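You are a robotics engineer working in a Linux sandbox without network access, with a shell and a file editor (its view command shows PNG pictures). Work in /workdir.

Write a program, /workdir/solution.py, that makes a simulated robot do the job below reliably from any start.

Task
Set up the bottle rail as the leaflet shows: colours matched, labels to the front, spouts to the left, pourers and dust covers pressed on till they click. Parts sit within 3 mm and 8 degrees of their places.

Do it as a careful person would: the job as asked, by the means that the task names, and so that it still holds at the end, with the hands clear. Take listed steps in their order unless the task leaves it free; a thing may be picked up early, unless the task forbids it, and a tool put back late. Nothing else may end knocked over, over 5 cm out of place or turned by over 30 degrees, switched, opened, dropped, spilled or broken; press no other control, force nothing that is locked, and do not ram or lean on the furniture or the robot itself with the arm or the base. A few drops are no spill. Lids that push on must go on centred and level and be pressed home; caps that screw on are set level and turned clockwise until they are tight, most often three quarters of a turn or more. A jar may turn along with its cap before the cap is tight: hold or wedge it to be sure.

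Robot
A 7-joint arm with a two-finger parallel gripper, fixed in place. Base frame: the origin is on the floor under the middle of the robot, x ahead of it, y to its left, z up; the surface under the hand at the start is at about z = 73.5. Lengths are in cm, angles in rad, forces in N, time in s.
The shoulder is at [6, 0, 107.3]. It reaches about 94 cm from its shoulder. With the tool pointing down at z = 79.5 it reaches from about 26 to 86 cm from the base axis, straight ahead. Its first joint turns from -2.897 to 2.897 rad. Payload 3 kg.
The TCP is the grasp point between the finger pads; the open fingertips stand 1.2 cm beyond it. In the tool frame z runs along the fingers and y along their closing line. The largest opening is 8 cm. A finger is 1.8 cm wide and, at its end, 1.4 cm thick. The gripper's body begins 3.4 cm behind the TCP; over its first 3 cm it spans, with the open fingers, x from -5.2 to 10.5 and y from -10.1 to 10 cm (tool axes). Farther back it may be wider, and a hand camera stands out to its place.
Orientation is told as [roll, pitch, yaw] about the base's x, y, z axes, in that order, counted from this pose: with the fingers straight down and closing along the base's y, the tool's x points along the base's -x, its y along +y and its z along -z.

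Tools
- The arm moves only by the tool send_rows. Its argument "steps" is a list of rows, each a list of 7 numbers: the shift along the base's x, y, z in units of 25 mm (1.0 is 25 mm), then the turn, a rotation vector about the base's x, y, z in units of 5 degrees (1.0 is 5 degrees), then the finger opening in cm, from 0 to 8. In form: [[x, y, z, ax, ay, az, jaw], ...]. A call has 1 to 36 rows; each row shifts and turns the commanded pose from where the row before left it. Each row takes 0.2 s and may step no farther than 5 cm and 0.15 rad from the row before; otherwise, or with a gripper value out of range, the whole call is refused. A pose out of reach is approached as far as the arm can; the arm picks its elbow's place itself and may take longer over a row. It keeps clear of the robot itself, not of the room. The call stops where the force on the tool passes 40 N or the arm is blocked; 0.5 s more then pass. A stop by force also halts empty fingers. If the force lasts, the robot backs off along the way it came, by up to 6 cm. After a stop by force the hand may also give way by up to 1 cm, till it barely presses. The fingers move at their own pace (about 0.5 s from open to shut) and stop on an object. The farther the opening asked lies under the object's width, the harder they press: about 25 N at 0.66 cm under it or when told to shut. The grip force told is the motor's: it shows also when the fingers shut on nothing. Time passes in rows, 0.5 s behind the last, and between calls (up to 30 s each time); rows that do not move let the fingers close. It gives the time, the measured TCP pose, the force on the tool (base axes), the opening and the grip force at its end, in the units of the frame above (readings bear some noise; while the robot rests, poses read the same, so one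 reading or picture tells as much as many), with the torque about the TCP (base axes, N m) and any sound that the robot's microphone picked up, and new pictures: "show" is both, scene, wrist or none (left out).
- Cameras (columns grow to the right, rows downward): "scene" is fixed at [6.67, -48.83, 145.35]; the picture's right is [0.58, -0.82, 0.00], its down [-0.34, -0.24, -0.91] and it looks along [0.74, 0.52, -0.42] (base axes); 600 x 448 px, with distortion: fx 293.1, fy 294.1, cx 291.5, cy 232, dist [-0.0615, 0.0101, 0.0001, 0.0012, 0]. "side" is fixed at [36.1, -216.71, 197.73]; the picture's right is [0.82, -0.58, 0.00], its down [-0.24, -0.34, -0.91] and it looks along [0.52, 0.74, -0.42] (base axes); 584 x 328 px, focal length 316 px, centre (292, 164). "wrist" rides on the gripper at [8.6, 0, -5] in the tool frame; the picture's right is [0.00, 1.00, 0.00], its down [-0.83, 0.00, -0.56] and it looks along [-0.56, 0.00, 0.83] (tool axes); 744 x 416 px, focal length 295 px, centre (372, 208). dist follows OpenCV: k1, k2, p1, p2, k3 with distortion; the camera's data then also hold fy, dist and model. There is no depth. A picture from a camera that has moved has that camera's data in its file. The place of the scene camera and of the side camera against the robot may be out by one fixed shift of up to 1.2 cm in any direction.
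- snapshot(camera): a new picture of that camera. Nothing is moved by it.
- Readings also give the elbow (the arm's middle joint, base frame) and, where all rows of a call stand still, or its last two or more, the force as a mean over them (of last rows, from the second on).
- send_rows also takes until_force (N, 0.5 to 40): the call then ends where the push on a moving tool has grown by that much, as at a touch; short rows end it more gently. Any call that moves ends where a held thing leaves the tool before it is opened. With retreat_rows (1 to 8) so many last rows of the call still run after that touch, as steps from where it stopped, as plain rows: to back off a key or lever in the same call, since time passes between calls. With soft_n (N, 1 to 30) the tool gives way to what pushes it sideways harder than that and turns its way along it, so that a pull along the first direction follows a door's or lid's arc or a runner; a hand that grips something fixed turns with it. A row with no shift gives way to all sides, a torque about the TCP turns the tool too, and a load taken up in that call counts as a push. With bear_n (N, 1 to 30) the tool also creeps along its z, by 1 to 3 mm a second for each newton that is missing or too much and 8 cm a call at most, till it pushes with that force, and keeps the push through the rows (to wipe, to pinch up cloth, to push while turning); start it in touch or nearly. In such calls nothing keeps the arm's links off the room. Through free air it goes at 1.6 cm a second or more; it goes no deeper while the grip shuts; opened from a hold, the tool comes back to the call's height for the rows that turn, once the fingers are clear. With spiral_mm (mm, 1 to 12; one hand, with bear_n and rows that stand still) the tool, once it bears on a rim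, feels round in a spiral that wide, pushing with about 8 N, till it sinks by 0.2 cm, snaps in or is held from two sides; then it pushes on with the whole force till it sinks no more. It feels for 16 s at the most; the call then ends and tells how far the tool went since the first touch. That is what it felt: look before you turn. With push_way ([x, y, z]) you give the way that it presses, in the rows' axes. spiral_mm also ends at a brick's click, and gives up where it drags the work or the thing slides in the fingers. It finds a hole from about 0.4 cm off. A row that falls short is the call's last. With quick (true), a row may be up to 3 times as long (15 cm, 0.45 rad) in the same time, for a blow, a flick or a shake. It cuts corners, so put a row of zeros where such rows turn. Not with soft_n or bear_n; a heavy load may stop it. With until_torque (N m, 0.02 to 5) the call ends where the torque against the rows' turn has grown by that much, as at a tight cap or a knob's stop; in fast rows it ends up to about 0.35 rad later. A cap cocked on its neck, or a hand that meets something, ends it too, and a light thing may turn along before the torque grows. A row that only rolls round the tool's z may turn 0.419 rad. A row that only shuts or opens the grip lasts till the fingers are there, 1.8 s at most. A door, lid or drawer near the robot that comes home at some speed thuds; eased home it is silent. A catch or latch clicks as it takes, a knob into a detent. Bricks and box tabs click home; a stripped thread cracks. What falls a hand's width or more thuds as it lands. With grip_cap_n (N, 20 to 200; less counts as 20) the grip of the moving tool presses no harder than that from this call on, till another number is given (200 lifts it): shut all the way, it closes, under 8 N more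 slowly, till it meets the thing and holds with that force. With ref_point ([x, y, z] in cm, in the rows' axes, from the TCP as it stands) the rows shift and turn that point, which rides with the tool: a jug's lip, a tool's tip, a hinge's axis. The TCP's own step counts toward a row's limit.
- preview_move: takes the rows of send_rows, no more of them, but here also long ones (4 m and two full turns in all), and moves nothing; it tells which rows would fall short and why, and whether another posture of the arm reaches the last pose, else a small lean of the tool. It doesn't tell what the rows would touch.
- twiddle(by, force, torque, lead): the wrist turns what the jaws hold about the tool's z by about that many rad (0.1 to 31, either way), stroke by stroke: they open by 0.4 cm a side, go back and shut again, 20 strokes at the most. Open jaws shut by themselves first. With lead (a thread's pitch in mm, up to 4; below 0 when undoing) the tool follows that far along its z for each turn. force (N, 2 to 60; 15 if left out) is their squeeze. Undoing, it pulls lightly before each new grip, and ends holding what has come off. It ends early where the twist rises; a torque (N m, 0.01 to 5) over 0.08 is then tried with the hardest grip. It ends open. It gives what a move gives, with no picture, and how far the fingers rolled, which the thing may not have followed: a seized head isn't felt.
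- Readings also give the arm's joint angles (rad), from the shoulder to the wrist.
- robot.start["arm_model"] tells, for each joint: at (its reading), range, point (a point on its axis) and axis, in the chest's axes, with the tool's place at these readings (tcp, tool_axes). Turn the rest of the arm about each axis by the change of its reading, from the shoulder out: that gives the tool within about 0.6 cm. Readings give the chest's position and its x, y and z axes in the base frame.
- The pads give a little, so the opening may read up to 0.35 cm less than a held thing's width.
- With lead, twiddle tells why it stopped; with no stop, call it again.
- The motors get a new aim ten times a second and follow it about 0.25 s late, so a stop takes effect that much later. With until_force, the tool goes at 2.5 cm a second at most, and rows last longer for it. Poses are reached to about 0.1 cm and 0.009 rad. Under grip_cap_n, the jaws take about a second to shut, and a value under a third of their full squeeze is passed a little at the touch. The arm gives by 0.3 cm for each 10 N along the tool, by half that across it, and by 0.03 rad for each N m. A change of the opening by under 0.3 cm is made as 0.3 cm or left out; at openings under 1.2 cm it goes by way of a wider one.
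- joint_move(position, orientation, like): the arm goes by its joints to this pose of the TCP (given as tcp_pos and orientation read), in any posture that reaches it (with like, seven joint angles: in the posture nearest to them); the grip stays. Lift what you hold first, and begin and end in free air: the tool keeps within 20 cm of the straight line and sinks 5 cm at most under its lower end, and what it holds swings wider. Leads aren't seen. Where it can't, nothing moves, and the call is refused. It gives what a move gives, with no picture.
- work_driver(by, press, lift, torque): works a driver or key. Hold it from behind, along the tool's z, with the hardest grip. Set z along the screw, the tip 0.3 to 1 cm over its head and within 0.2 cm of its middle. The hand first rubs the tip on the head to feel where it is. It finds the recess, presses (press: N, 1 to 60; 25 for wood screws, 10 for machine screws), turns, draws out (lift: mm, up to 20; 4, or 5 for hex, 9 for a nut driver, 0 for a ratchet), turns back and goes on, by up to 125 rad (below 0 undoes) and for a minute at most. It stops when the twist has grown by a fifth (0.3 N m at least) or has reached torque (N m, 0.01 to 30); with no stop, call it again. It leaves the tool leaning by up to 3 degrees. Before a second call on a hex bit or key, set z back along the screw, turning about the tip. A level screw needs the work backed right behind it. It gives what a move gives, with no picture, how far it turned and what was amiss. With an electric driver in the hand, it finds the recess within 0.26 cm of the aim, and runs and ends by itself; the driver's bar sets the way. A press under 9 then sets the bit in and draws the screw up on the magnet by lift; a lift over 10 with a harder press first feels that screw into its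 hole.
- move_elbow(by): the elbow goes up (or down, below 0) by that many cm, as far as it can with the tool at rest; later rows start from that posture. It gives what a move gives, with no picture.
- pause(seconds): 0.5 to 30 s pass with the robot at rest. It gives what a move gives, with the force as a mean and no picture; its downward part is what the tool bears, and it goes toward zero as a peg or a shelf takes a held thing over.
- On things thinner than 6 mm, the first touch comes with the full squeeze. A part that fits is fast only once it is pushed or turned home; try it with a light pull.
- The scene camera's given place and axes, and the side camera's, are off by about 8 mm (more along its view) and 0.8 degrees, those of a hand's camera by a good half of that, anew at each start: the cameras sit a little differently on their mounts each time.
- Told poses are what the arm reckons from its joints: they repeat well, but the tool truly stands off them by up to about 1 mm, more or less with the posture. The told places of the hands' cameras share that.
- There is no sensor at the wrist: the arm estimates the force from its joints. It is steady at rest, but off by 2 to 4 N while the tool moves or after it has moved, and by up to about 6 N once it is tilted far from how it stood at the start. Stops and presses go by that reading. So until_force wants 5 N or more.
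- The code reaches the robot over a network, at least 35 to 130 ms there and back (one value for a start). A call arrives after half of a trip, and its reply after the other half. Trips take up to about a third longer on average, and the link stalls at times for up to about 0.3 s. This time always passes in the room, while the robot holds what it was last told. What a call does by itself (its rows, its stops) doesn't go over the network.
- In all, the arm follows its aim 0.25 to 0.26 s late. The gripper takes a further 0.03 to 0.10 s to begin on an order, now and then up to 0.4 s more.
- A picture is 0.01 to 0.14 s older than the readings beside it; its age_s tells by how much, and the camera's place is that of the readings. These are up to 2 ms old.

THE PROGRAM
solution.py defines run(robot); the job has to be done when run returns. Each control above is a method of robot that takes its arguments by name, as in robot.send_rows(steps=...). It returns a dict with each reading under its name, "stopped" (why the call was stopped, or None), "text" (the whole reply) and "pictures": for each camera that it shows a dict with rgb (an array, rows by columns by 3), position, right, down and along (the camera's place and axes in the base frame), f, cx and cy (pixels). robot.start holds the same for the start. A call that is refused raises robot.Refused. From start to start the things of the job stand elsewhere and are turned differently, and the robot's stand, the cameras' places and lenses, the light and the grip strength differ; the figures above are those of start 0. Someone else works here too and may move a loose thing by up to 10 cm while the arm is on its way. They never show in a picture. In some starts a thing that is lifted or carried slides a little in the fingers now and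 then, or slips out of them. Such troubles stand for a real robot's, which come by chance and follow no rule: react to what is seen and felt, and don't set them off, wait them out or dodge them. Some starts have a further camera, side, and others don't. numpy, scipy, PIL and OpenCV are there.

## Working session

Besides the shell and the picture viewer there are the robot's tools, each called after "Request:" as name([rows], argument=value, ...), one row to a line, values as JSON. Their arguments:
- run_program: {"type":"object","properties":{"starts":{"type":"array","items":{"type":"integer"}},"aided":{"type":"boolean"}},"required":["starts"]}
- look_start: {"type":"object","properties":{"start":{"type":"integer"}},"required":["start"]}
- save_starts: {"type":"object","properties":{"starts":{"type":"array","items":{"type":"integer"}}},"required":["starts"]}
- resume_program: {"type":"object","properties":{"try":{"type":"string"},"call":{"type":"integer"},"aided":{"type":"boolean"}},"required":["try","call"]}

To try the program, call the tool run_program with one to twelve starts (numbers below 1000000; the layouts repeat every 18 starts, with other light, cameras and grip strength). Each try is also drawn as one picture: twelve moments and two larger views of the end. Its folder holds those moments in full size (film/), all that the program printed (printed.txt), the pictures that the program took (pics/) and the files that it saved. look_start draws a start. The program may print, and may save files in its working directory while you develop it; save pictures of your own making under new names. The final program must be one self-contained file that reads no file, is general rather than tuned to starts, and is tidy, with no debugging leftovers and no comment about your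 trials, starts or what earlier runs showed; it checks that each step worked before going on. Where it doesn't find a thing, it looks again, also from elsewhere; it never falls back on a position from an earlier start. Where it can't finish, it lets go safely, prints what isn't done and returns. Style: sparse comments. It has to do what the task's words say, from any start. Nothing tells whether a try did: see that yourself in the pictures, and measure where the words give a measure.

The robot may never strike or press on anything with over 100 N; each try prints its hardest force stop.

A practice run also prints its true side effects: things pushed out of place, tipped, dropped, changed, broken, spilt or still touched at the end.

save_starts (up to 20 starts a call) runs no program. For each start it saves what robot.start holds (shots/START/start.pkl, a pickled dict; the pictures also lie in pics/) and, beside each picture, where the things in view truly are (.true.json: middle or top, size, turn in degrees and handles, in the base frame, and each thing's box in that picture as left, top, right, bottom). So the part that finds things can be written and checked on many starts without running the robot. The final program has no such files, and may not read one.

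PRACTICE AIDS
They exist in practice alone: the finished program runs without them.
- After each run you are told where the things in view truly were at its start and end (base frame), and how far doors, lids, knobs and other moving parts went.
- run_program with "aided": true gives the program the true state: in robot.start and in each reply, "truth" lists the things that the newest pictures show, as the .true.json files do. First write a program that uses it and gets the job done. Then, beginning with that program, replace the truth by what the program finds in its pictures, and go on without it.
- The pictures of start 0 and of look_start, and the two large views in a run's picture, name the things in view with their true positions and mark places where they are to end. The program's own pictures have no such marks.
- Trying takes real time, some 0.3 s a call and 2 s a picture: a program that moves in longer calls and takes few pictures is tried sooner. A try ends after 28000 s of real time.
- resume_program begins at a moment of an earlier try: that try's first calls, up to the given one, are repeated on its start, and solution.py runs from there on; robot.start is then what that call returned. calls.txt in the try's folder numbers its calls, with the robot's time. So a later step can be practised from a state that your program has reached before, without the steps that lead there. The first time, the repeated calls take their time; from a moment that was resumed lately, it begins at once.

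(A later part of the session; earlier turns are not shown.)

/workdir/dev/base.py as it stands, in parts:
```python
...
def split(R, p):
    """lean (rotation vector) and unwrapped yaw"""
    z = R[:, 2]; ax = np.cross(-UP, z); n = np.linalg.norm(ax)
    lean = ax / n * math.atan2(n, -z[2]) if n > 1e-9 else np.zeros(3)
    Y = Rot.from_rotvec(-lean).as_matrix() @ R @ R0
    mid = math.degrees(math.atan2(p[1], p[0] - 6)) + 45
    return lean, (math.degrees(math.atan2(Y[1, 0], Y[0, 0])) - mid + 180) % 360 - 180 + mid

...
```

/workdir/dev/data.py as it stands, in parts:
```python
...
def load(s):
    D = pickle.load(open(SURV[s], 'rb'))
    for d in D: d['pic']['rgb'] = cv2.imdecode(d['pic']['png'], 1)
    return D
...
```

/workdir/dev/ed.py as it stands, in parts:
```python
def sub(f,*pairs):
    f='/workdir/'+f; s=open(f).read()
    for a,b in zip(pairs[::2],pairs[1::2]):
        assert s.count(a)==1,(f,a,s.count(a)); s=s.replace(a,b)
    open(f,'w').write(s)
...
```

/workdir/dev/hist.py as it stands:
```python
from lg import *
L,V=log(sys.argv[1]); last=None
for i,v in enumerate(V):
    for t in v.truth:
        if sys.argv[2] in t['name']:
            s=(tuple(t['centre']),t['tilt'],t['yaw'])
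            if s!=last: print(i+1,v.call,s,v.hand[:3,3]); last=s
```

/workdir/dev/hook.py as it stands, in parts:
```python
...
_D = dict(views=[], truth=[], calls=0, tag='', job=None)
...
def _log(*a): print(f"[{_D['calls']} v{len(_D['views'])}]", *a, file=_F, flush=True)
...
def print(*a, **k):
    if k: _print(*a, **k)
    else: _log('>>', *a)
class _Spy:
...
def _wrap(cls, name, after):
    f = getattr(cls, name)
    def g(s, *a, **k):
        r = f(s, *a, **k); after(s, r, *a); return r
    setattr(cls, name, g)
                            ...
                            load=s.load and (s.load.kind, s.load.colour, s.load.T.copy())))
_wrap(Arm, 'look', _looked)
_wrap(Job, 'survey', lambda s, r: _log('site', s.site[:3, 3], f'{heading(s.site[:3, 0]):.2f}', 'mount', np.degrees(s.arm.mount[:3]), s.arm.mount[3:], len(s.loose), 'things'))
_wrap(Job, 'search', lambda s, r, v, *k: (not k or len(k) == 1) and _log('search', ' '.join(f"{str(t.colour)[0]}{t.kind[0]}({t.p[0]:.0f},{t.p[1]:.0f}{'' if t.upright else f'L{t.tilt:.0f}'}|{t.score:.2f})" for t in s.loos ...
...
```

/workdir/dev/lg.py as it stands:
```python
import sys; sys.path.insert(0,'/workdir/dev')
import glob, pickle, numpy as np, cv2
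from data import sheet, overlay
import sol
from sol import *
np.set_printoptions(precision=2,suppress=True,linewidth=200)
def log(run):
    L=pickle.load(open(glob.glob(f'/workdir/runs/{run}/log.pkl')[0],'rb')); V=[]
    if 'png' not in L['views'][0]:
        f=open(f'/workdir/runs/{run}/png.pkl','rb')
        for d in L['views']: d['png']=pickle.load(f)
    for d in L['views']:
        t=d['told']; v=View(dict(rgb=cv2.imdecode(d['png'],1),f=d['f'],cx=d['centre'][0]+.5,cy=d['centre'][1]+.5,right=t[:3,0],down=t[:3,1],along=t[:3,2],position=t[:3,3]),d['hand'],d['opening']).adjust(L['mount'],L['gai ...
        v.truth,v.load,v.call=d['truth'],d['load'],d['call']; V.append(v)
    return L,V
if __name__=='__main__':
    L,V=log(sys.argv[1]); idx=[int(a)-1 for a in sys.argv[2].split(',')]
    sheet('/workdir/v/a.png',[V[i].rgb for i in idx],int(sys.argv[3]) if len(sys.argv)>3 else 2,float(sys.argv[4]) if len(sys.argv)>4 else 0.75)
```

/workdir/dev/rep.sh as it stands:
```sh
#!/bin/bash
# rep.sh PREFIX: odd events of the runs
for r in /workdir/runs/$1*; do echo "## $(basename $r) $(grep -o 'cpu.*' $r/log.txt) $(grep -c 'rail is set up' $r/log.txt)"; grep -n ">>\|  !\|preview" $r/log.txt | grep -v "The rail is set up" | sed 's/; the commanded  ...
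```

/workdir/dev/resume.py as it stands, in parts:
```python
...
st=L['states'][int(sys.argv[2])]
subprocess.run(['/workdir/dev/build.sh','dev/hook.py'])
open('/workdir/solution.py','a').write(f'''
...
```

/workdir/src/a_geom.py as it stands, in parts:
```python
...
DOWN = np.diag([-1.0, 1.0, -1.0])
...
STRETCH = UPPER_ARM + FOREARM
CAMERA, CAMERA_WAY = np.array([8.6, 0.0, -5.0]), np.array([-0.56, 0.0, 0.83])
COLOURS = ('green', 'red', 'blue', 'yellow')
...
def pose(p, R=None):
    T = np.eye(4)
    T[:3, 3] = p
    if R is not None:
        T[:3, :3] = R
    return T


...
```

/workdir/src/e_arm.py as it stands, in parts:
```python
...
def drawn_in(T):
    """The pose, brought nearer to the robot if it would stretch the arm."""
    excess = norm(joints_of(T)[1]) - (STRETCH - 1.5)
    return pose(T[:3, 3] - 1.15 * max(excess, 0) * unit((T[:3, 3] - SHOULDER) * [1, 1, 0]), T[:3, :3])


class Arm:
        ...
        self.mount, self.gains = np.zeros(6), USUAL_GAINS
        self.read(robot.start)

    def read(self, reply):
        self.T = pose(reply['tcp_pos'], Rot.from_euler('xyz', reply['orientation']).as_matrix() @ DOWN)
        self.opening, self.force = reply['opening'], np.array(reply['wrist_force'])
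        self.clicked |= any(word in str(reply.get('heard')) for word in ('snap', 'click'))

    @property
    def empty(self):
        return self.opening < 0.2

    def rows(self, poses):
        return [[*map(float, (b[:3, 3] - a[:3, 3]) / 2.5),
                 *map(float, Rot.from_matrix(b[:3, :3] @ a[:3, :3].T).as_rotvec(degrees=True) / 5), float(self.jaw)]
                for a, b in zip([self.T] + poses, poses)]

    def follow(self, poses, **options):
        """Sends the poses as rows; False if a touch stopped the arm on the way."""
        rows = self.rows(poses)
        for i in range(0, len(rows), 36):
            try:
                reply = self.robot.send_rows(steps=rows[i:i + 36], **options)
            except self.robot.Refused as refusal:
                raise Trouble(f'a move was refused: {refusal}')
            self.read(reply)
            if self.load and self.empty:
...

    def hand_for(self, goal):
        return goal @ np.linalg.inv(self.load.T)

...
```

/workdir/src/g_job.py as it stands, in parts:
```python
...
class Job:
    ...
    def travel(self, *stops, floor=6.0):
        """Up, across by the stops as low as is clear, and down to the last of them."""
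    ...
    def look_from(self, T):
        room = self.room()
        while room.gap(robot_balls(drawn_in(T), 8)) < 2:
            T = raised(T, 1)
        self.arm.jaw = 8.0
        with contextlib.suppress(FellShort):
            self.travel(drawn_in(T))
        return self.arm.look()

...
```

Request:
run_program(starts=[108,110,134,136,138,141,142,127,129,132], aided=true)

```text
start 108: the program ran to its end; ended at 1340 s after 822 calls; force stops 0; side effects: none; picture: runs/022_start108/film.png
truly, at the start (base frame, cm): house gin bottle middle [69.0, -13.0, 82.6], turned -78.0 degrees; green neck ring middle [60.2, 44.5, 75.0], turned 33.0 degrees; house rum bottle middle [60.5, -8.0, 82.6], turned -110.0 degrees; red neck ring middle [71.6, 51.3, 75.0], turned -172.0 degrees; house vodka bottle middle [69.0, -3.0, 82.6], turned -65.0 degrees; blue neck ring middle [61.3, 23.4, 75.0], turned 58.0 degrees; house tequila bottle middle [60.5, -18.0, 82.6], turned -98.0 degrees; yellow neck ring middle [58.9, 54.6, 75.0], turned -110.0 degrees; green pourer middle [52.5, 47.0, 78.2], turned -50.0 degrees; dust cover middle [51.0, 8.0, 76.9], turned -90.0 degrees; red pourer middle [51.0, 32.0, 78.2], turned -150.0 degrees; dust cover middle [51.0, 1.0, 76.9], turned -90.0 degrees; blue pourer middle [52.0, 57.6, 76.0], turned -164.0 degrees; dust cover middle [49.7, -5.0, 75.9], turned 87.0 degrees; yellow pourer middle [52.5, 39.5, 78.2], turned -15.0 degrees; dust cover middle [51.0, -13.0, 76.9], turned -90.0 degrees
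truly, at the end (base frame, cm): house gin bottle middle [71.7, 29.5, 83.2], turned -90.0 degrees; green neck ring middle [71.7, 29.4, 88.3], turned -77.0 degrees; house rum bottle middle [71.8, 22.5, 83.2], turned -88.0 degrees; red neck ring middle [71.8, 22.5, 88.3], turned 169.0 degrees; house vodka bottle middle [71.8, 15.4, 83.2], turned -90.0 degrees; blue neck ring middle [71.8, 15.5, 88.3], turned 147.0 degrees; house tequila bottle middle [71.8, 8.3, 83.2], turned -92.0 degrees; yellow neck ring middle [72.0, 8.4, 88.3], turned 178.0 degrees; green pourer middle [71.7, 29.5, 93.5], turned -89.0 degrees; dust cover middle [71.7, 29.5, 95.0], turned -109.0 degrees; red pourer middle [71.8, 22.5, 93.5], turned -87.0 degrees; dust cover middle [71.8, 22.5, 95.0], turned -109.0 degrees; blue pourer middle [71.8, 15.4, 93.5], turned -87.0 degrees; dust cover middle [71.8, 8.3, 95.0], turned 98.0 degrees; yellow pourer middle [71.8, 8.3, 93.5], turned -91.0 degrees; dust cover middle [71.8, 15.4, 95.0], turned 0.0 degrees

start 110: the program ran to its end; ended at 1330 s after 1509 calls; force stops 0; side effects: none; picture: runs/022_start110/film.png
truly, at the start (base frame, cm): house gin bottle middle [69.0, -8.0, 82.6], turned -78.0 degrees; green neck ring middle [67.5, 46.7, 75.0], turned 88.0 degrees; house rum bottle middle [60.3, -1.1, 82.6], turned 99.0 degrees; red neck ring middle [70.8, 59.2, 75.0], turned -145.0 degrees; house vodka bottle middle [69.0, 2.0, 82.6], turned -65.0 degrees; blue neck ring middle [74.4, 42.1, 75.0], turned 176.0 degrees; house tequila bottle middle [60.5, -13.0, 82.6], turned -98.0 degrees; yellow neck ring middle [45.1, 63.4, 75.0], turned 141.0 degrees; green pourer middle [52.5, 52.0, 78.2], turned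 -50.0 degrees; dust cover middle [51.0, 13.0, 76.9], turned -90.0 degrees; red pourer middle [51.0, 37.0, 78.2], turned -150.0 degrees; dust cover middle [51.0, 6.0, 76.9], turned -90.0 degrees; blue pourer middle [52.5, 59.5, 78.2], turned -70.0 degrees; dust cover middle [51.0, -1.0, 76.9], turned -90.0 degrees; yellow pourer middle [52.5, 44.5, 78.2], turned -15.0 degrees; dust cover middle [51.0, -8.0, 76.9], turned -90.0 degrees
truly, at the end (base frame, cm): house gin bottle middle [62.9, -8.0, 82.6], turned -120.0 degrees; green neck ring middle [67.5, 46.7, 75.0], turned 88.0 degrees; house rum bottle middle [71.9, 27.6, 83.2], turned -88.0 degrees; red neck ring middle [70.8, 59.2, 75.0], turned -145.0 degrees; house vodka bottle middle [71.8, 20.6, 83.2], turned -89.0 degrees; blue neck ring middle [74.4, 42.1, 75.0], turned 176.0 degrees; house tequila bottle middle [71.9, 13.6, 83.2], turned -90.0 degrees; yellow neck ring middle [45.1, 63.4, 75.0], turned 141.0 degrees; green pourer middle [52.5, 52.0, 78.2], turned -50.0 degrees; dust cover middle [51.0, 13.0, 76.9], turned -90.0 degrees; red pourer middle [51.0, 37.0, 78.2], turned -150.0 degrees; dust cover middle [51.0, 6.0, 76.9], turned -90.0 degrees; blue pourer middle [52.5, 59.5, 78.2], turned -70.0 degrees; dust cover middle [51.0, -1.0, 76.9], turned -90.0 degrees; yellow pourer middle [52.5, 44.5, 78.2], turned -15.0 degrees; dust cover middle [51.0, -8.0, 76.9], turned -90.0 degrees

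start 134: the program ran to its end; ended at 1348 s after 822 calls; force stops 0; side effects: none; picture: runs/022_start134/film.png
truly, at the start (base frame, cm): house gin bottle middle [74.0, -13.0, 82.6], turned -78.0 degrees; green neck ring middle [69.3, 58.2, 75.0], turned -165.0 degrees; house rum bottle middle [65.5, -8.0, 82.6], turned -110.0 degrees; red neck ring middle [74.0, 46.1, 75.0], turned 24.0 degrees; house vodka bottle middle [74.0, -3.0, 82.6], turned -65.0 degrees; blue neck ring middle [76.0, 37.2, 75.0], turned -63.0 degrees; house tequila bottle middle [65.5, -18.0, 82.6], turned -98.0 degrees; yellow neck ring middle [67.5, 35.0, 75.0], turned 81.0 degrees; green pourer middle [59.1, 51.9, 76.0], turned -141.0 degrees; dust cover middle [56.0, 8.0, 76.9], turned -90.0 degrees; red pourer middle [56.0, 32.0, 78.2], turned -150.0 degrees; dust cover middle [56.0, 1.0, 76.9], turned -90.0 degrees; blue pourer middle [58.7, 59.8, 76.0], turned -35.0 degrees; dust cover middle [56.0, -6.0, 76.9], turned -90.0 degrees; yellow pourer middle [57.5, 39.5, 78.2], turned -15.0 degrees; dust cover middle [56.0, -13.0, 76.9], turned -90.0 degrees
truly, at the end (base frame, cm): house gin bottle middle [76.7, 29.4, 83.2], turned -90.0 degrees; green neck ring middle [76.7, 29.4, 88.3], turned -174.0 degrees; house rum bottle middle [76.9, 22.6, 83.2], turned -89.0 degrees; red neck ring middle [76.9, 22.6, 88.3], turned 5.0 degrees; house vodka bottle middle [76.8, 15.4, 83.2], turned -89.0 degrees; blue neck ring middle [76.7, 15.5, 88.3], turned 57.0 degrees; house tequila bottle middle [76.9, 8.6, 83.2], turned -88.0 degrees; yellow neck ring middle [76.9, 8.6, 88.3], turned -177.0 degrees; green pourer middle [76.7, 29.4, 93.5], turned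 -89.0 degrees; dust cover middle [76.7, 29.4, 95.0], turned -110.0 degrees; red pourer middle [76.9, 22.6, 93.5], turned -89.0 degrees; dust cover middle [76.9, 22.6, 95.0], turned -88.0 degrees; blue pourer middle [76.8, 15.4, 93.5], turned -90.0 degrees; dust cover middle [76.8, 15.4, 95.0], turned -87.0 degrees; yellow pourer middle [76.9, 8.6, 93.5], turned -89.0 degrees; dust cover middle [76.9, 8.6, 95.0], turned 3.0 degrees

start 136: the program ran to its end; ended at 1334 s after 809 calls; force stops 0; side effects: none; picture: runs/022_start136/film.png
truly, at the start (base frame, cm): house gin bottle middle [69.0, -13.0, 82.6], turned -78.0 degrees; green neck ring middle [58.8, 39.3, 75.0], turned 108.0 degrees; house rum bottle middle [60.5, -8.0, 82.6], turned -110.0 degrees; red neck ring middle [73.3, 48.2, 75.0], turned -173.0 degrees; house vodka bottle middle [69.0, -3.0, 82.6], turned -65.0 degrees; blue neck ring middle [71.9, 41.7, 75.0], turned -15.0 degrees; house tequila bottle middle [60.5, -18.0, 82.6], turned -98.0 degrees; yellow neck ring middle [63.1, 59.0, 75.0], turned -75.0 degrees; green pourer middle [52.5, 47.0, 78.2], turned -50.0 degrees; dust cover middle [53.0, 9.9, 75.9], turned 73.0 degrees; red pourer middle [51.0, 32.0, 78.2], turned -150.0 degrees; dust cover middle [51.0, 1.0, 76.9], turned -90.0 degrees; blue pourer middle [51.4, 60.1, 76.0], turned -47.0 degrees; dust cover middle [51.0, -6.0, 76.9], turned -90.0 degrees; yellow pourer middle [52.5, 39.5, 78.2], turned -15.0 degrees; dust cover middle [51.0, -13.0, 76.9], turned -90.0 degrees
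truly, at the end (base frame, cm): house gin bottle middle [71.7, 29.5, 83.2], turned -87.0 degrees; green neck ring middle [71.7, 29.5, 88.3], turned -111.0 degrees; house rum bottle middle [71.9, 22.6, 83.2], turned -89.0 degrees; red neck ring middle [71.8, 22.6, 88.3], turned -143.0 degrees; house vodka bottle middle [71.8, 15.6, 83.2], turned -91.0 degrees; blue neck ring middle [71.8, 15.6, 88.3], turned -16.0 degrees; house tequila bottle middle [71.8, 8.6, 83.2], turned -89.0 degrees; yellow neck ring middle [71.9, 8.7, 88.3], turned -94.0 degrees; green pourer middle [71.7, 29.5, 93.5], turned -86.0 degrees; dust cover middle [71.8, 8.6, 95.0], turned -180.0 degrees; red pourer middle [71.9, 22.6, 93.5], turned -85.0 degrees; dust cover middle [71.7, 29.5, 95.0], turned -96.0 degrees; blue pourer middle [71.8, 15.6, 93.5], turned -89.0 degrees; dust cover middle [71.9, 22.6, 95.0], turned -89.0 degrees; yellow pourer middle [71.8, 8.6, 93.5], turned -88.0 degrees; dust cover middle [71.8, 15.6, 95.0], turned -1.0 degrees

start 138: the program ran to its end; ended at 1293 s after 798 calls; force stops 0; side effects: none; picture: runs/022_start138/film.png
truly, at the start (base frame, cm): house gin bottle middle [69.0, -13.0, 82.6], turned -78.0 degrees; green neck ring middle [60.0, 58.2, 75.0], turned -62.0 degrees; house rum bottle middle [58.7, -9.5, 82.6], turned 60.0 degrees; red neck ring middle [69.4, 54.2, 75.0], turned 156.0 degrees; house vodka bottle middle [69.0, -3.0, 82.6], turned -65.0 degrees; blue neck ring middle [61.0, 24.2, 75.0], turned 59.0 degrees; house tequila bottle middle [59.4, -18.1, 82.6], turned -70.0 degrees; yellow neck ring middle [47.1, 60.3, 75.0], turned -176.0 degrees; green pourer middle [52.5, 47.0, 78.2], turned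 -50.0 degrees; dust cover middle [51.0, 8.0, 76.9], turned -90.0 degrees; red pourer middle [51.0, 32.0, 78.2], turned -150.0 degrees; dust cover middle [51.0, 1.0, 76.9], turned -90.0 degrees; blue pourer middle [52.5, 54.5, 78.2], turned -70.0 degrees; dust cover middle [51.0, -6.0, 76.9], turned -90.0 degrees; yellow pourer middle [52.5, 39.5, 78.2], turned -15.0 degrees; dust cover middle [49.3, -13.2, 75.9], turned -160.0 degrees
truly, at the end (base frame, cm): house gin bottle middle [71.7, 29.4, 83.2], turned -91.0 degrees; green neck ring middle [71.8, 29.4, 88.3], turned -54.0 degrees; house rum bottle middle [71.7, 22.6, 83.2], turned -90.0 degrees; red neck ring middle [71.8, 22.5, 88.3], turned 153.0 degrees; house vodka bottle middle [71.7, 15.6, 83.2], turned -90.0 degrees; blue neck ring middle [71.7, 15.5, 88.3], turned 149.0 degrees; house tequila bottle middle [71.8, 8.5, 83.2], turned -90.0 degrees; yellow neck ring middle [71.8, 8.5, 88.3], turned -64.0 degrees; green pourer middle [71.7, 29.4, 93.5], turned -90.0 degrees; dust cover middle [71.7, 29.4, 95.0], turned -100.0 degrees; red pourer middle [71.7, 22.6, 93.5], turned -89.0 degrees; dust cover middle [71.7, 22.6, 95.0], turned -90.0 degrees; blue pourer middle [71.7, 15.6, 93.5], turned -90.0 degrees; dust cover middle [71.7, 15.6, 95.0], turned -78.0 degrees; yellow pourer middle [71.8, 8.5, 93.5], turned -88.0 degrees; dust cover middle [71.8, 8.5, 95.0], turned -179.0 degrees

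start 141: the program ran to its end; ended at 1307 s after 820 calls; force stops 0; side effects: none; picture: runs/022_start141/film.png
truly, at the start (base frame, cm): house gin bottle middle [69.0, -13.0, 82.6], turned -78.0 degrees; green neck ring middle [59.9, 49.8, 75.0], turned -28.0 degrees; house rum bottle middle [59.7, -6.8, 82.6], turned 62.0 degrees; red neck ring middle [73.3, 46.5, 75.0], turned 8.0 degrees; house vodka bottle middle [69.0, -3.0, 82.6], turned -65.0 degrees; blue neck ring middle [71.3, 39.0, 75.0], turned 21.0 degrees; house tequila bottle middle [60.5, -18.0, 82.6], turned -98.0 degrees; yellow neck ring middle [66.2, 56.9, 75.0], turned -10.0 degrees; green pourer middle [52.5, 47.0, 78.2], turned -50.0 degrees; dust cover middle [48.9, 9.9, 75.9], turned -53.0 degrees; red pourer middle [51.0, 32.0, 78.2], turned -150.0 degrees; dust cover middle [51.0, 1.0, 76.9], turned -90.0 degrees; blue pourer middle [52.2, 58.3, 76.0], turned 155.0 degrees; dust cover middle [49.1, -6.1, 75.9], turned -17.0 degrees; yellow pourer middle [52.5, 39.5, 78.2], turned -15.0 degrees; dust cover middle [50.2, -12.4, 75.9], turned -51.0 degrees
truly, at the end (base frame, cm): house gin bottle middle [71.9, 29.5, 83.2], turned -89.0 degrees; green neck ring middle [71.9, 29.5, 88.3], turned -37.0 degrees; house rum bottle middle [71.9, 22.7, 83.2], turned -90.0 degrees; red neck ring middle [71.8, 22.6, 88.3], turned 48.0 degrees; house vodka bottle middle [71.9, 15.6, 83.2], turned -90.0 degrees; blue neck ring middle [71.9, 15.7, 88.3], turned 121.0 degrees; house tequila bottle middle [72.0, 8.6, 83.2], turned -89.0 degrees; yellow neck ring middle [71.9, 8.7, 88.3], turned -29.0 degrees; green pourer middle [71.9, 29.5, 93.5], turned -90.0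 degrees; dust cover middle [71.9, 22.7, 95.0], turned -161.0 degrees; red pourer middle [71.9, 22.7, 93.5], turned -91.0 degrees; dust cover middle [71.9, 29.5, 95.0], turned -119.0 degrees; blue pourer middle [71.9, 15.6, 93.5], turned -90.0 degrees; dust cover middle [71.9, 15.6, 95.0], turned -179.0 degrees; yellow pourer middle [72.0, 8.6, 93.5], turned -91.0 degrees; dust cover middle [72.0, 8.6, 95.0], turned -178.0 degrees

start 142: the program ran to its end; ended at 1491 s after 893 calls; force stops 0; side effects: none; picture: runs/022_start142/film.png
truly, at the start (base frame, cm): house gin bottle middle [69.8, -12.8, 82.6], turned 106.0 degrees; green neck ring middle [58.4, 36.5, 75.0], turned -93.0 degrees; house rum bottle middle [58.8, -6.8, 82.6], turned -33.0 degrees; red neck ring middle [75.5, 53.5, 75.0], turned -19.0 degrees; house vodka bottle middle [69.0, -3.0, 82.6], turned -65.0 degrees; blue neck ring middle [71.3, 37.5, 75.0], turned 97.0 degrees; house tequila bottle middle [60.5, -18.0, 82.6], turned -98.0 degrees; yellow neck ring middle [45.7, 57.8, 75.0], turned -159.0 degrees; green pourer middle [52.5, 47.0, 78.2], turned -50.0 degrees; dust cover middle [52.4, 6.4, 75.9], turned -68.0 degrees; red pourer middle [51.0, 32.0, 78.2], turned -150.0 degrees; dust cover middle [51.0, 1.0, 76.9], turned -90.0 degrees; dust cover middle [50.5, -4.4, 75.9], turned -70.0 degrees; yellow pourer middle [52.5, 39.5, 78.2], turned -15.0 degrees; dust cover middle [51.0, -13.0, 76.9], turned -90.0 degrees
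truly, at the end (base frame, cm): house gin bottle middle [71.9, 29.5, 83.2], turned -89.0 degrees; green neck ring middle [71.9, 29.5, 88.3], turned 123.0 degrees; house rum bottle middle [71.9, 22.5, 83.2], turned -90.0 degrees; red neck ring middle [71.8, 22.5, 88.3], turned 65.0 degrees; house vodka bottle middle [71.8, 15.6, 83.2], turned -90.0 degrees; blue neck ring middle [71.8, 15.5, 88.3], turned -113.0 degrees; house tequila bottle middle [71.9, 8.6, 83.2], turned -90.0 degrees; yellow neck ring middle [71.9, 8.6, 88.3], turned -159.0 degrees; green pourer middle [71.9, 29.5, 93.5], turned -85.0 degrees; dust cover middle [71.8, 15.6, 95.0], turned -174.0 degrees; red pourer middle [71.9, 22.5, 93.5], turned -86.0 degrees; dust cover middle [71.9, 29.5, 95.0], turned -149.0 degrees; dust cover middle [71.9, 8.6, 95.0], turned 180.0 degrees; yellow pourer middle [71.9, 8.6, 93.5], turned -90.0 degrees; dust cover middle [71.9, 22.5, 95.0], turned 0.0 degrees

start 127: the program ran to its end; ended at 1236 s after 775 calls; force stops 0; side effects: none; picture: runs/022_start127/film.png
truly, at the start (base frame, cm): house gin bottle middle [75.2, -17.4, 82.6], turned 88.0 degrees; green neck ring middle [67.4, 50.8, 75.0], turned 33.0 degrees; house rum bottle middle [65.5, -13.0, 82.6], turned -110.0 degrees; red neck ring middle [79.8, 39.8, 75.0], turned -149.0 degrees; house vodka bottle middle [74.0, -8.0, 82.6], turned -65.0 degrees; blue neck ring middle [66.9, 19.7, 75.0], turned -5.0 degrees; house tequila bottle middle [66.5, -24.0, 82.6], turned -48.0 degrees; yellow neck ring middle [66.4, 32.9, 75.0], turned 126.0 degrees; green pourer middle [57.5, 42.0, 78.2], turned -50.0 degrees; dust cover middle [56.0, 3.0, 76.9], turned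 -90.0 degrees; red pourer middle [56.0, 27.0, 78.2], turned -150.0 degrees; dust cover middle [55.7, -2.5, 75.9], turned 46.0 degrees; blue pourer middle [57.5, 49.5, 78.2], turned -70.0 degrees; dust cover middle [56.0, -11.0, 76.9], turned -90.0 degrees; yellow pourer middle [57.5, 34.5, 78.2], turned -15.0 degrees; dust cover middle [56.0, -18.0, 76.9], turned -90.0 degrees
truly, at the end (base frame, cm): house gin bottle middle [76.9, 24.6, 83.2], turned -90.0 degrees; green neck ring middle [76.8, 24.6, 88.3], turned 23.0 degrees; house rum bottle middle [76.8, 17.5, 83.2], turned -90.0 degrees; red neck ring middle [76.8, 17.5, 88.3], turned -89.0 degrees; house vodka bottle middle [76.9, 10.5, 83.2], turned -90.0 degrees; blue neck ring middle [76.9, 10.6, 88.3], turned 25.0 degrees; house tequila bottle middle [76.8, 3.5, 83.2], turned -90.0 degrees; yellow neck ring middle [76.9, 3.6, 88.3], turned 65.0 degrees; green pourer middle [76.9, 24.6, 93.5], turned -89.0 degrees; dust cover middle [76.9, 24.6, 95.0], turned -151.0 degrees; red pourer middle [76.8, 17.5, 93.5], turned -91.0 degrees; dust cover middle [76.9, 10.5, 95.0], turned -156.0 degrees; blue pourer middle [76.9, 10.5, 93.5], turned -90.0 degrees; dust cover middle [76.8, 17.5, 95.0], turned -90.0 degrees; yellow pourer middle [76.8, 3.5, 93.5], turned -91.0 degrees; dust cover middle [76.8, 3.5, 95.0], turned 32.0 degrees

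start 129: the program ran to its end; ended at 1189 s after 724 calls; force stops 0; side effects: none; picture: runs/022_start129/film.png
truly, at the start (base frame, cm): house gin bottle middle [68.8, -11.8, 82.6], turned -176.0 degrees; green neck ring middle [59.0, 42.7, 75.0], turned -93.0 degrees; house rum bottle middle [60.5, -8.0, 82.6], turned -110.0 degrees; red neck ring middle [71.0, 57.3, 75.0], turned -74.0 degrees; house vodka bottle middle [70.0, -1.5, 82.6], turned -99.0 degrees; blue neck ring middle [71.4, 41.4, 75.0], turned -156.0 degrees; house tequila bottle middle [60.5, -18.0, 82.6], turned -98.0 degrees; yellow neck ring middle [46.5, 57.7, 75.0], turned 96.0 degrees; green pourer middle [52.5, 47.0, 78.2], turned -50.0 degrees; dust cover middle [51.0, 8.0, 76.9], turned -90.0 degrees; red pourer middle [51.0, 32.0, 78.2], turned -150.0 degrees; dust cover middle [51.0, 1.0, 76.9], turned -90.0 degrees; blue pourer middle [55.9, 60.1, 76.0], turned 64.0 degrees; dust cover middle [51.0, -6.0, 76.9], turned -90.0 degrees; yellow pourer middle [52.5, 39.5, 78.2], turned -15.0 degrees; dust cover middle [51.0, -13.0, 76.9], turned -90.0 degrees
truly, at the end (base frame, cm): house gin bottle middle [71.9, 29.5, 83.2], turned -91.0 degrees; green neck ring middle [72.0, 29.5, 88.3], turned 156.0 degrees; house rum bottle middle [71.9, 22.4, 83.2], turned -90.0 degrees; red neck ring middle [71.8, 22.5, 88.3], turned -66.0 degrees; house vodka bottle middle [71.8, 15.5, 83.2], turned -90.0 degrees; blue neck ring middle [71.9, 15.6, 88.3], turned -156.0 degrees; house tequila bottle middle [71.8, 8.5, 83.2], turned -89.0 degrees; yellow neck ring middle [71.8, 8.5, 88.3], turned 97.0 degrees; green pourer middle [71.9, 29.5, 93.5], turned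 -91.0 degrees; dust cover middle [71.9, 29.5, 95.0], turned -110.0 degrees; red pourer middle [71.9, 22.4, 93.5], turned -92.0 degrees; dust cover middle [71.9, 22.4, 95.0], turned -91.0 degrees; blue pourer middle [71.8, 15.5, 93.5], turned -88.0 degrees; dust cover middle [71.8, 15.5, 95.0], turned -89.0 degrees; yellow pourer middle [71.8, 8.5, 93.5], turned -89.0 degrees; dust cover middle [71.8, 8.5, 95.0], turned 2.0 degrees

start 132: the program ran to its end; ended at 1258 s after 809 calls; force stops 0; side effects: none; picture: runs/022_start132/film.png
truly, at the start (base frame, cm): house gin bottle middle [74.0, -13.0, 82.6], turned -78.0 degrees; green neck ring middle [69.5, 59.0, 75.0], turned 132.0 degrees; house rum bottle middle [65.5, -8.0, 82.6], turned -110.0 degrees; red neck ring middle [76.9, 48.2, 75.0], turned -45.0 degrees; house vodka bottle middle [74.0, -3.0, 82.6], turned -65.0 degrees; blue neck ring middle [67.5, 26.6, 75.0], turned -24.0 degrees; house tequila bottle middle [64.7, -19.0, 82.6], turned 134.0 degrees; yellow neck ring middle [65.4, 52.1, 75.0], turned 2.0 degrees; green pourer middle [57.5, 47.0, 78.2], turned -50.0 degrees; dust cover middle [56.0, 8.0, 76.9], turned -90.0 degrees; red pourer middle [56.0, 32.0, 78.2], turned -150.0 degrees; dust cover middle [56.0, 1.0, 76.9], turned -90.0 degrees; blue pourer middle [57.2, 58.8, 76.0], turned 146.0 degrees; dust cover middle [56.0, -6.0, 76.9], turned -90.0 degrees; yellow pourer middle [57.5, 39.5, 78.2], turned -15.0 degrees; dust cover middle [56.0, -13.0, 76.9], turned -90.0 degrees
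truly, at the end (base frame, cm): house gin bottle middle [76.7, 29.4, 83.2], turned -90.0 degrees; green neck ring middle [76.8, 29.4, 88.3], turned 43.0 degrees; house rum bottle middle [76.9, 22.5, 83.2], turned -90.0 degrees; red neck ring middle [76.9, 22.5, 88.3], turned 17.0 degrees; house vodka bottle middle [76.8, 15.4, 83.2], turned -90.0 degrees; blue neck ring middle [76.7, 15.5, 88.3], turned 67.0 degrees; house tequila bottle middle [76.8, 8.5, 83.2], turned -90.0 degrees; yellow neck ring middle [76.9, 8.5, 88.3], turned -18.0 degrees; green pourer middle [76.7, 29.4, 93.5], turned -89.0 degrees; dust cover middle [76.7, 29.4, 95.0], turned -99.0 degrees; red pourer middle [76.9, 22.5, 93.5], turned -88.0 degrees; dust cover middle [76.9, 22.5, 95.0], turned -89.0 degrees; blue pourer middle [76.8, 15.4, 93.5], turned -89.0 degrees; dust cover middle [76.8, 15.4, 95.0], turned -90.0 degrees; yellow pourer middle [76.8, 8.5, 93.5], turned -89.0 degrees; dust cover middle [76.8, 8.5, 95.0], turned 0.0 degrees
```

```bash
cd /workdir; dev/rep.sh 022 200 7; grep -n "green" runs/022_start110/log.txt | head -8 | cut -c1-150; sed -n 20,32p runs/022_start110/log.txt | cut -c1-170
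```

```text
## 022_start108 cpu 73 1
50:[229 v58] >> blue ring: the grip missed
## 022_start110 cpu 217 0
25:[127 v38] preview: row 7, 8 (row 7: joint 1 at its end (1 is at the shoulder); short by 1.5 cm and 0.0 rad; another posture of th
26:[128 v38] preview: row 7, 8 (row 7: joint 1 at its end (1 is at the shoulder); short by 1.4 cm and 0.0 rad; another posture of th
27:[129 v38] preview: row 5, 6 (row 5: joint 1 at its end (1 is at the shoulder); short by 1.4 cm and 0.0 rad; another posture of th
28:[130 v38] preview: row 7, 8 (row 7: joint 1 at its end (1 is at the shoulder); short by 1.4 cm and 0.0 rad; another posture of th
29:[131 v38] preview: row 8, 9 (row 8: joint 1 at its end (1 is at the shoulder); short by 1.5 cm and 0.0 rad; another posture of th
30:[132 v38] preview: row 4, 5 (row 4: joint 1 at its end (1 is at the shoulder); short by 1.4 cm and 0.0 rad; another posture of th
31:[133 v38] preview: row 8, 9 (row 8: joint 1 at its end (1 is at the shoulder); short by 1.5 cm and 0.0 rad; another posture of th
## 022_start127 cpu 69 1
43:[208 v53] >> blue ring: the grip missed
137:[635 v137] ! stopped in row 4: the held thing left the tool [] None [55.87, -18.02, 88.1] F [0.9, 0.6, -0.8] o 0.0 
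138:[635 v137] >> blue cover: it slipped out of the fingers
## 022_start129 cpu 49 1
## 022_start132 cpu 54 1
105:[497 v108] >> blue pourer: the grip missed
## 022_start134 cpu 62 1
88:[391 v91] >> blue pourer: the grip missed
## 022_start136 cpu 54 1
## 022_start138 cpu 79 1
27:[133 v39] ! stopped in row 4: the held thing left the tool [] None [68.88, -13.0, 97.97] F [0.7, 0.7, -0.6] o 0.0 
28:[133 v39] >> green bottle: it slipped out of the fingers
61:[265 v67] ! stopped in row 15: the held thing left the tool [] thud [66.54, 39.27, 96.52] F [-1.2, 1.4, 0.8] o 0.0 
62:[265 v67] >> red ring: it slipped out of the fingers
## 022_start141 cpu 61 1
## 022_start142 cpu 76 1
78:[355 v81] ! stopped in row 7: the held thing left the tool [] None [52.65, 39.43, 98.43] F [0.9, 1.0, -1.1] o 0.0 
79:[355 v81] >> yellow pourer: it slipped out of the fingers
24:[126 v38] inspect green bottle [69.   -7.85 74.41] -167 m0.77 err [0.   0.15 0.06] tilt 0 dyaw 1
45:[160 v41] inspect green bottle [62.79 -7.86 74.41] 150 m0.77 err [-0.01  0.14  0.06] tilt 0 dyaw -0
66:[196 v44] inspect green bottle [63.4  -7.11 74.41] 151 m0.79 err [0.   0.09 0.06] tilt 0 dyaw -0
87:[232 v47] inspect green bottle [62.89 -7.77 74.41] 149 m0.79 err [-0.01  0.13  0.06] tilt 0 dyaw -1
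108:[268 v50] inspect green bottle [62.84 -7.9  74.41] 152 m0.78 err [0.04 0.1  0.06] tilt 0 dyaw 1
129:[304 v53] inspect green bottle [62.87 -7.8  74.41] 151 m0.78 err [-0.03  0.1   0.06] tilt 0 dyaw 1
150:[340 v56] inspect green bottle [62.9  -7.75 74.41] 150 m0.78 err [-0.    0.15  0.06] tilt 0 dyaw 1
171:[376 v59] inspect green bottle [62.92 -7.83 74.41] 150 m0.79 err [0.02 0.17 0.06] tilt 0 dyaw 0
[112 v34]   load err [-0.05  0.1  -0.02] tilt 0 dyaw -1 | moved [0.04 0.03 0.01] [-0.6 -0.2 -0.1] m0.69
[116 v34]   insert  89.54*(2,2,-0)
[122 v36] inspect blue bottle [71.81 20.71 74.94] -179 m0.81 err [ 0.01  0.11 -0.01] tilt 0 dyaw 0
[122 v36] == advance bottle blue True
[126 v38] inspect green bottle [69.   -7.85 74.41] -167 m0.77 err [0.   0.15 0.06] tilt 0 dyaw 1
[127 v38]    preview: row 7, 8 (row 7: joint 1 at its end (1 is at the shoulder); short by 1.5 cm and 0.0 rad; another posture of th
[128 v38]    preview: row 7, 8 (row 7: joint 1 at its end (1 is at the shoulder); short by 1.4 cm and 0.0 rad; another posture of th
[129 v38]    preview: row 5, 6 (row 5: joint 1 at its end (1 is at the shoulder); short by 1.4 cm and 0.0 rad; another posture of th
[130 v38]    preview: row 7, 8 (row 7: joint 1 at its end (1 is at the shoulder); short by 1.4 cm and 0.0 rad; another posture of th
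[131 v38]    preview: row 8, 9 (row 8: joint 1 at its end (1 is at the shoulder); short by 1.5 cm and 0.0 rad; another posture of th
[132 v38]    preview: row 4, 5 (row 4: joint 1 at its end (1 is at the shoulder); short by 1.4 cm and 0.0 rad; another posture of th
[133 v38]    preview: row 8, 9 (row 8: joint 1 at its end (1 is at the shoulder); short by 1.5 cm and 0.0 rad; another posture of th
[134 v38]    preview: row 8, 9 (row 8: joint 1 at its end (1 is at the shoulder); short by 1.5 cm and 0.0 rad; another posture of th
```

```bash
cd /workdir/dev; grep -m1 "joint 1 at its end" ../runs/022_start110/calls.txt; python3 - <<'E'
import pickle,numpy as np,glob
from sol import *
for f in sorted(glob.glob('/workdir/runs/022_*/log.pkl'))[:7]:
    J=pickle.load(open(f,'rb'))['joints']; J=J[J[:,0]<820]
    j1=np.degrees(J[:,7]); o=''
    for k in range(0,800,20):
        m=(J[:,0]>=k)&(J[:,0]<k+20)
        if m.any(): a=j1[m]; o+=f'{a[abs(a).argmax()]:.0f} '
    print(f.split('/')[-2][-3:],o)
J=pickle.load(open('/workdir/runs/022_start108/log.pkl','rb'))['joints']
for r in J[:20]: print(r[1:4].round(0),np.degrees(r[7:10]).round(0),end=';')
E
```

```text
108 50 20 15 32 19 -25 -31 -20 30 26 17 -24 -30 39 -23 -10 -19 -22 -19 -28 -37 -32 -45 -14 -11 -28 24 26 -37 -37 -37 -58 -54 -28 -41 -46 -32 -22 43 30 
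110 77 143 159 164 142 150 155 117 104 115 108 115 110 115 110 116 116 105 117 107 117 111 117 111 116 117 106 117 111 116 111 117 111 117 117 107 117 111 117 111 
127 46 -23 14 -35 -28 23 21 -30 37 26 19 17 35 37 29 15 -9 29 22 -22 -21 -23 9 -2 28 -21 -15 -26 -13 -33 -23 -37 -39 -24 -0 -31 -25 46 51 
129 62 29 23 41 31 46 26 47 33 40 35 22 15 15 -6 23 14 -1 27 -34 -35 -42 -37 45 45 -37 -36 -32 -54 -27 -37 -20 -32 -36 -25 49 61 
132 52 46 25 59 58 57 36 57 51 45 34 52 52 45 36 19 19 50 22 5 36 25 15 14 42 50 36 54 30 16 16 47 48 35 49 30 47 29 74 74 
134 57 33 23 43 34 37 -21 43 39 35 27 39 22 22 8 36 -16 -8 37 55 40 39 -22 -23 -18 -35 31 33 6 -3 -3 -31 -30 -18 -30 -19 -33 -19 47 59 
136 34 -19 -17 -18 -36 -24 -41 26 38 -36 17 28 -20 -18 -23 -30 -36 -42 -42 -56 -16 -15 -33 -30 25 -37 -37 -38 -59 -51 -31 -30 -19 -29 10 -16 29 21 53 47 
[ 60.  19. 100.] [24.  2. -5.];[ 57.  17. 105.] [25. -1. -6.];[ 59.  28. 100.] [28. 25. -4.];[ 65.  34. 102.] [ 43.  25. -13.];[55. 46. 99.] [43. 26.  0.];[61. 40. 99.] [ 50.  19. -13.];[ 61.  40. 100.] [30. 22.  7.];[ 59.  46. 100.] [30. 32. 14.];[ 65.  36. 102.] [17. 29. 17.];[ 61.  42. 102.] [19. 26. 24.];[ 65.  22. 102.] [20. 21.  6.];[51. -8. 96.] [ 1. -7. -9.];[51. -3. 96.] [ 1. -3. -4.];[57. 16. 96.] [11. 13.  6.];[ 64.  10. 101.] [17. 11. -3.];[53. -9. 99.] [ 12. -12. -24.];[ 64. -28. 101.] [ -4.  27. -30.];[ 72. -10. 101.] [  9.  22. -19.];[ 51. -11.  95.] [ 14.  -8. -29.];[55.  0. 95.] [ 8. -1. -5.];
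```

```bash
cd /workdir; cat > dev/p.sh <<'E'
#!/bin/bash
sed -n "$2p" /workdir/runs/$1/log.txt | grep -v "== " | sed 's/tilt 0//; s/  */ /g; s/\[ /[/g; s/ \]/]/g; s/ pitch -0//g; s/inspect //' | cut -c1-${3:-150}; echo
E
chmod +x dev/p.sh; dev/p.sh 022_start132 103,111; dev/p.sh 022_start134 85,94; dev/p.sh 022_start108 48,52;  dev/p.sh 022_start127 41,45; dev/p.sh 022_start138 61,66; cd dev; python3 hist.py 022_start132 "blue pourer" | head -5; python3 hist.py 022_start134 "blue pourer" | head -5
```

```text
[485 v107] plan None
[486 v107] plan [58.08 57.27 78.28] yaw 56 pitch 12 open 2.2 -> [67.62 46.58 78.28] yaw 60 pitch 12
[497 v108] >> blue pourer: the grip missed
[507 v112] search Nc(56,8|0.70) Nc(56,1|0.64) Nc(56,-6|0.59) Nc(56,-13|0.52) bp(59,58L90|0.77)
[511 v114] blue pourer [58.71 57.73 76.03] 144L90 m0.79 err [0.09 0.01 0.03] tilt 90
[511 v114] plan None
[512 v114] plan [58.5 57.3 78.28] yaw 244 pitch -12 open 2.5 -> [68.17 46.63 78.28] yaw -50 pitch -12
[523 v115] picked 0.87 held [-0.09 -0.03 2.53]
[526 v115] put_down 78.50(-0,1,3)

[379 v90] blue pourer [57.64 61.07 75.98] -35L90 m0.79 err [-0.14 0. -0.02] tilt 90
[379 v90] plan None
[380 v90] plan [57.24 60.23 78.08] yaw 65 pitch 24 open 2.5 -> [65.57 35.19 78.08] yaw 190 pitch 24
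[391 v91] >> blue pourer: the grip missed
[401 v95] search Nc(56,-6|0.57) Nc(56,8|0.56) Nc(56,1|0.56) Nc(56,-13|0.53) gp(60,53L90|0.64) bp(58,61L90|0.65)
[405 v97] blue pourer [57.82 61.08 75.98] -24L90 m0.78 err [-0.11 -0.02 -0.02] tilt 90
[405 v97] plan None
[406 v97] plan [57.28 59.85 77.84] yaw 246 pitch -36 open 2.2 -> [66.95 44.21 77.84] yaw 120 pitch -36
[417 v98] picked 0.86 held [-0.02 0.02 2.34]
[419 v98] put_down 77.89*(-3,-2,-1)

[219 v57] blue ring [61.36 23.42 75.08] 0 m0.88 err [0.06 0.02 0.08] 
[220 v57] plan [61.36 23.42 75.86] yaw 0 open 5.6 -> [71.88 15.58 89.16] yaw 89
[229 v58] >> blue ring: the grip missed
[239 v62] search Nc(51,1|0.56) gp(53,47|0.65) rp(51,32|0.61) rr(72,51|0.60) br(62,17|0.92) bp(54,57L90|0.60) yp(53,39|0.52) Nc(51,-13|0.62) Nc(47,-5L9
[243 v64] blue ring [61.74 16.66 75.08] 0 m0.90 err [0.04 -0.04 0.08] 

[198 v52] blue ring [66.92 19.65 75.04] 0 m0.92 err [0.02 -0.05 0.04] 
[199 v52] plan [66.92 19.65 75.82] yaw 0 open 5.6 -> [76.96 10.35 89.12] yaw 89
[208 v53] >> blue ring: the grip missed
[218 v57] search Nc(56,-18|0.60) Nc(54,-1L90|0.59) gr(67,51|0.93) gp(58,42|0.63) rr(80,40|0.91) rp(56,27|0.70) br(68,27|0.91) bp(58,49|0.63) yp(58,34|
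[222 v59] blue ring [67.91 26.58 75.04] 0 m0.79 err [0.01 -0.12 0.04] 

[265 v67] ! send_rows stopped in row 15: the held thing left the tool; the commanded pose is now the measured one [] thud [66.54, 39.27, 96.52] F [-1.
[265 v67] >> red ring: it slipped out of the fingers
[275 v71] search Nc(50,-16L90|0.60) Nc(51,1|0.57) Nc(51,8|0.57) Nc(51,-6|0.56) gp(52,47|0.64) rr(67,42|0.73) rp(51,32|0.61) bp(52,54|0.63) yp(52,39|0.
[279 v73] red ring [67.05 41.89 74.93] 0 m0.86 err [-0.05 -0.11 -0.07] 
[280 v73] plan [67.05 41.89 75.71] yaw 42 open 5.6 -> [71.7 22.52 89.01] yaw 42
[291 v74] picked 4.06 held [0.04 -0.02 0.76]

1 2 ((57.2, 58.8, 76.0), 90, 146.0) [ 60.04  18.93 100.  ]
22 58 ((57.0, 58.5, 76.0), 90, -124.0) [76.74  8.53 95.15]
109 501 ((57.4, 58.6, 76.0), 90, -126.0) [51.83 58.65 92.01]
116 530 ((67.1, 45.5, 76.0), 90, -50.0) [67.04 46.39 85.05]
119 547 ((77.0, 15.6, 96.6), 0, 156.0) [76.82 15.56 95.27]
2 4 ((58.7, 59.8, 76.0), 90, -35.0) [ 63.06  16.67 105.38]
23 61 ((59.0, 60.2, 76.0), 90, 55.0) [69.05 16.44 95.49]
92 395 ((59.3, 60.5, 76.0), 90, 67.0) [46.68 62.24 89.55]
99 423 ((66.5, 42.3, 76.0), 90, -59.0) [66.95 42.57 85.16]
102 439 ((76.7, 15.3, 96.6), 1, 169.0) [76.36 15.36 95.33]
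```

```bash
cd /workdir/dev; python3 - <<'E'
from ed import *
sub('src/e_arm.py',
"""        self.opening, self.force = reply['opening'], np.array(reply['wrist_force'])
""","""        self.opening, self.force, self.joints = reply['opening'], np.array(reply['wrist_force']), reply['joint angles']
""",
"""    def hand_for(self, goal):
""","""    @property
    def wound_up(self):
        \"\"\"The first and third joints can drift against each other till they meet their stops.\"\"\"
        return abs(self.joints[2]) > 1.6

    def unwind(self):
        with contextlib.suppress(self.robot.Refused):
            self.read(self.robot.joint_move(position=HIGH_UP, orientation=[0.0] * 3, like=list(self.robot.start['joint angles'])))

    def hand_for(self, goal):
""")
sub('src/a_geom.py',"CAMERA, CAMERA_WAY","HIGH_UP = [56.0, 14.0, 110.0]  # free air, with the upper arm upright\nCAMERA, CAMERA_WAY")
sub('src/g_job.py',"""        with contextlib.suppress(FellShort):
            self.travel(drawn_in(T))
        return""","""        if self.arm.wound_up:
            with contextlib.suppress(FellShort):
                self.travel(pose(HIGH_UP, DOWN))
            self.arm.unwind()
        with contextlib.suppress(FellShort):
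            self.travel(drawn_in(T))
        return""")
sub('dev/hook.py',"    else: _log('>>', *a)","    else: _log('>>', *a, f\"o{_D['job'].arm.opening:.2f}\" if 'grip missed' in a[0] else '')",
"_wrap(Arm, 'look', _looked)","_wrap(Arm, 'look', _looked)\n_wrap(Arm, 'unwind', lambda s, r: _log('   ! unwound', np.array(s.joints), s.T[:3, 3]))")
E
./build.sh dev/hook.py; python3 -c "
import pickle; S=pickle.load(open('/workdir/shots/0/start.pkl','rb')); print(S['joint angles'])"
cat > chk.py <<'E'
"""end state of aided runs from the last truth seen of each thing"""
import sys,glob,pickle,numpy as np
for f in sorted(glob.glob(f'/workdir/runs/{sys.argv[1]}*/log.pkl')):
    L=pickle.load(open(f,'rb')); T={}
    for d in L['views']:
        for t in d['truth']: T[t['name']]=t
    print(f.split('/')[-2],[n for n in T if 'rail' in n])
E
python3 chk.py 022_start129
```

```text
[0.305, -0.346, 0.01, 2.475, 0.003, 1.012, 0.312]
022_start129 []
```

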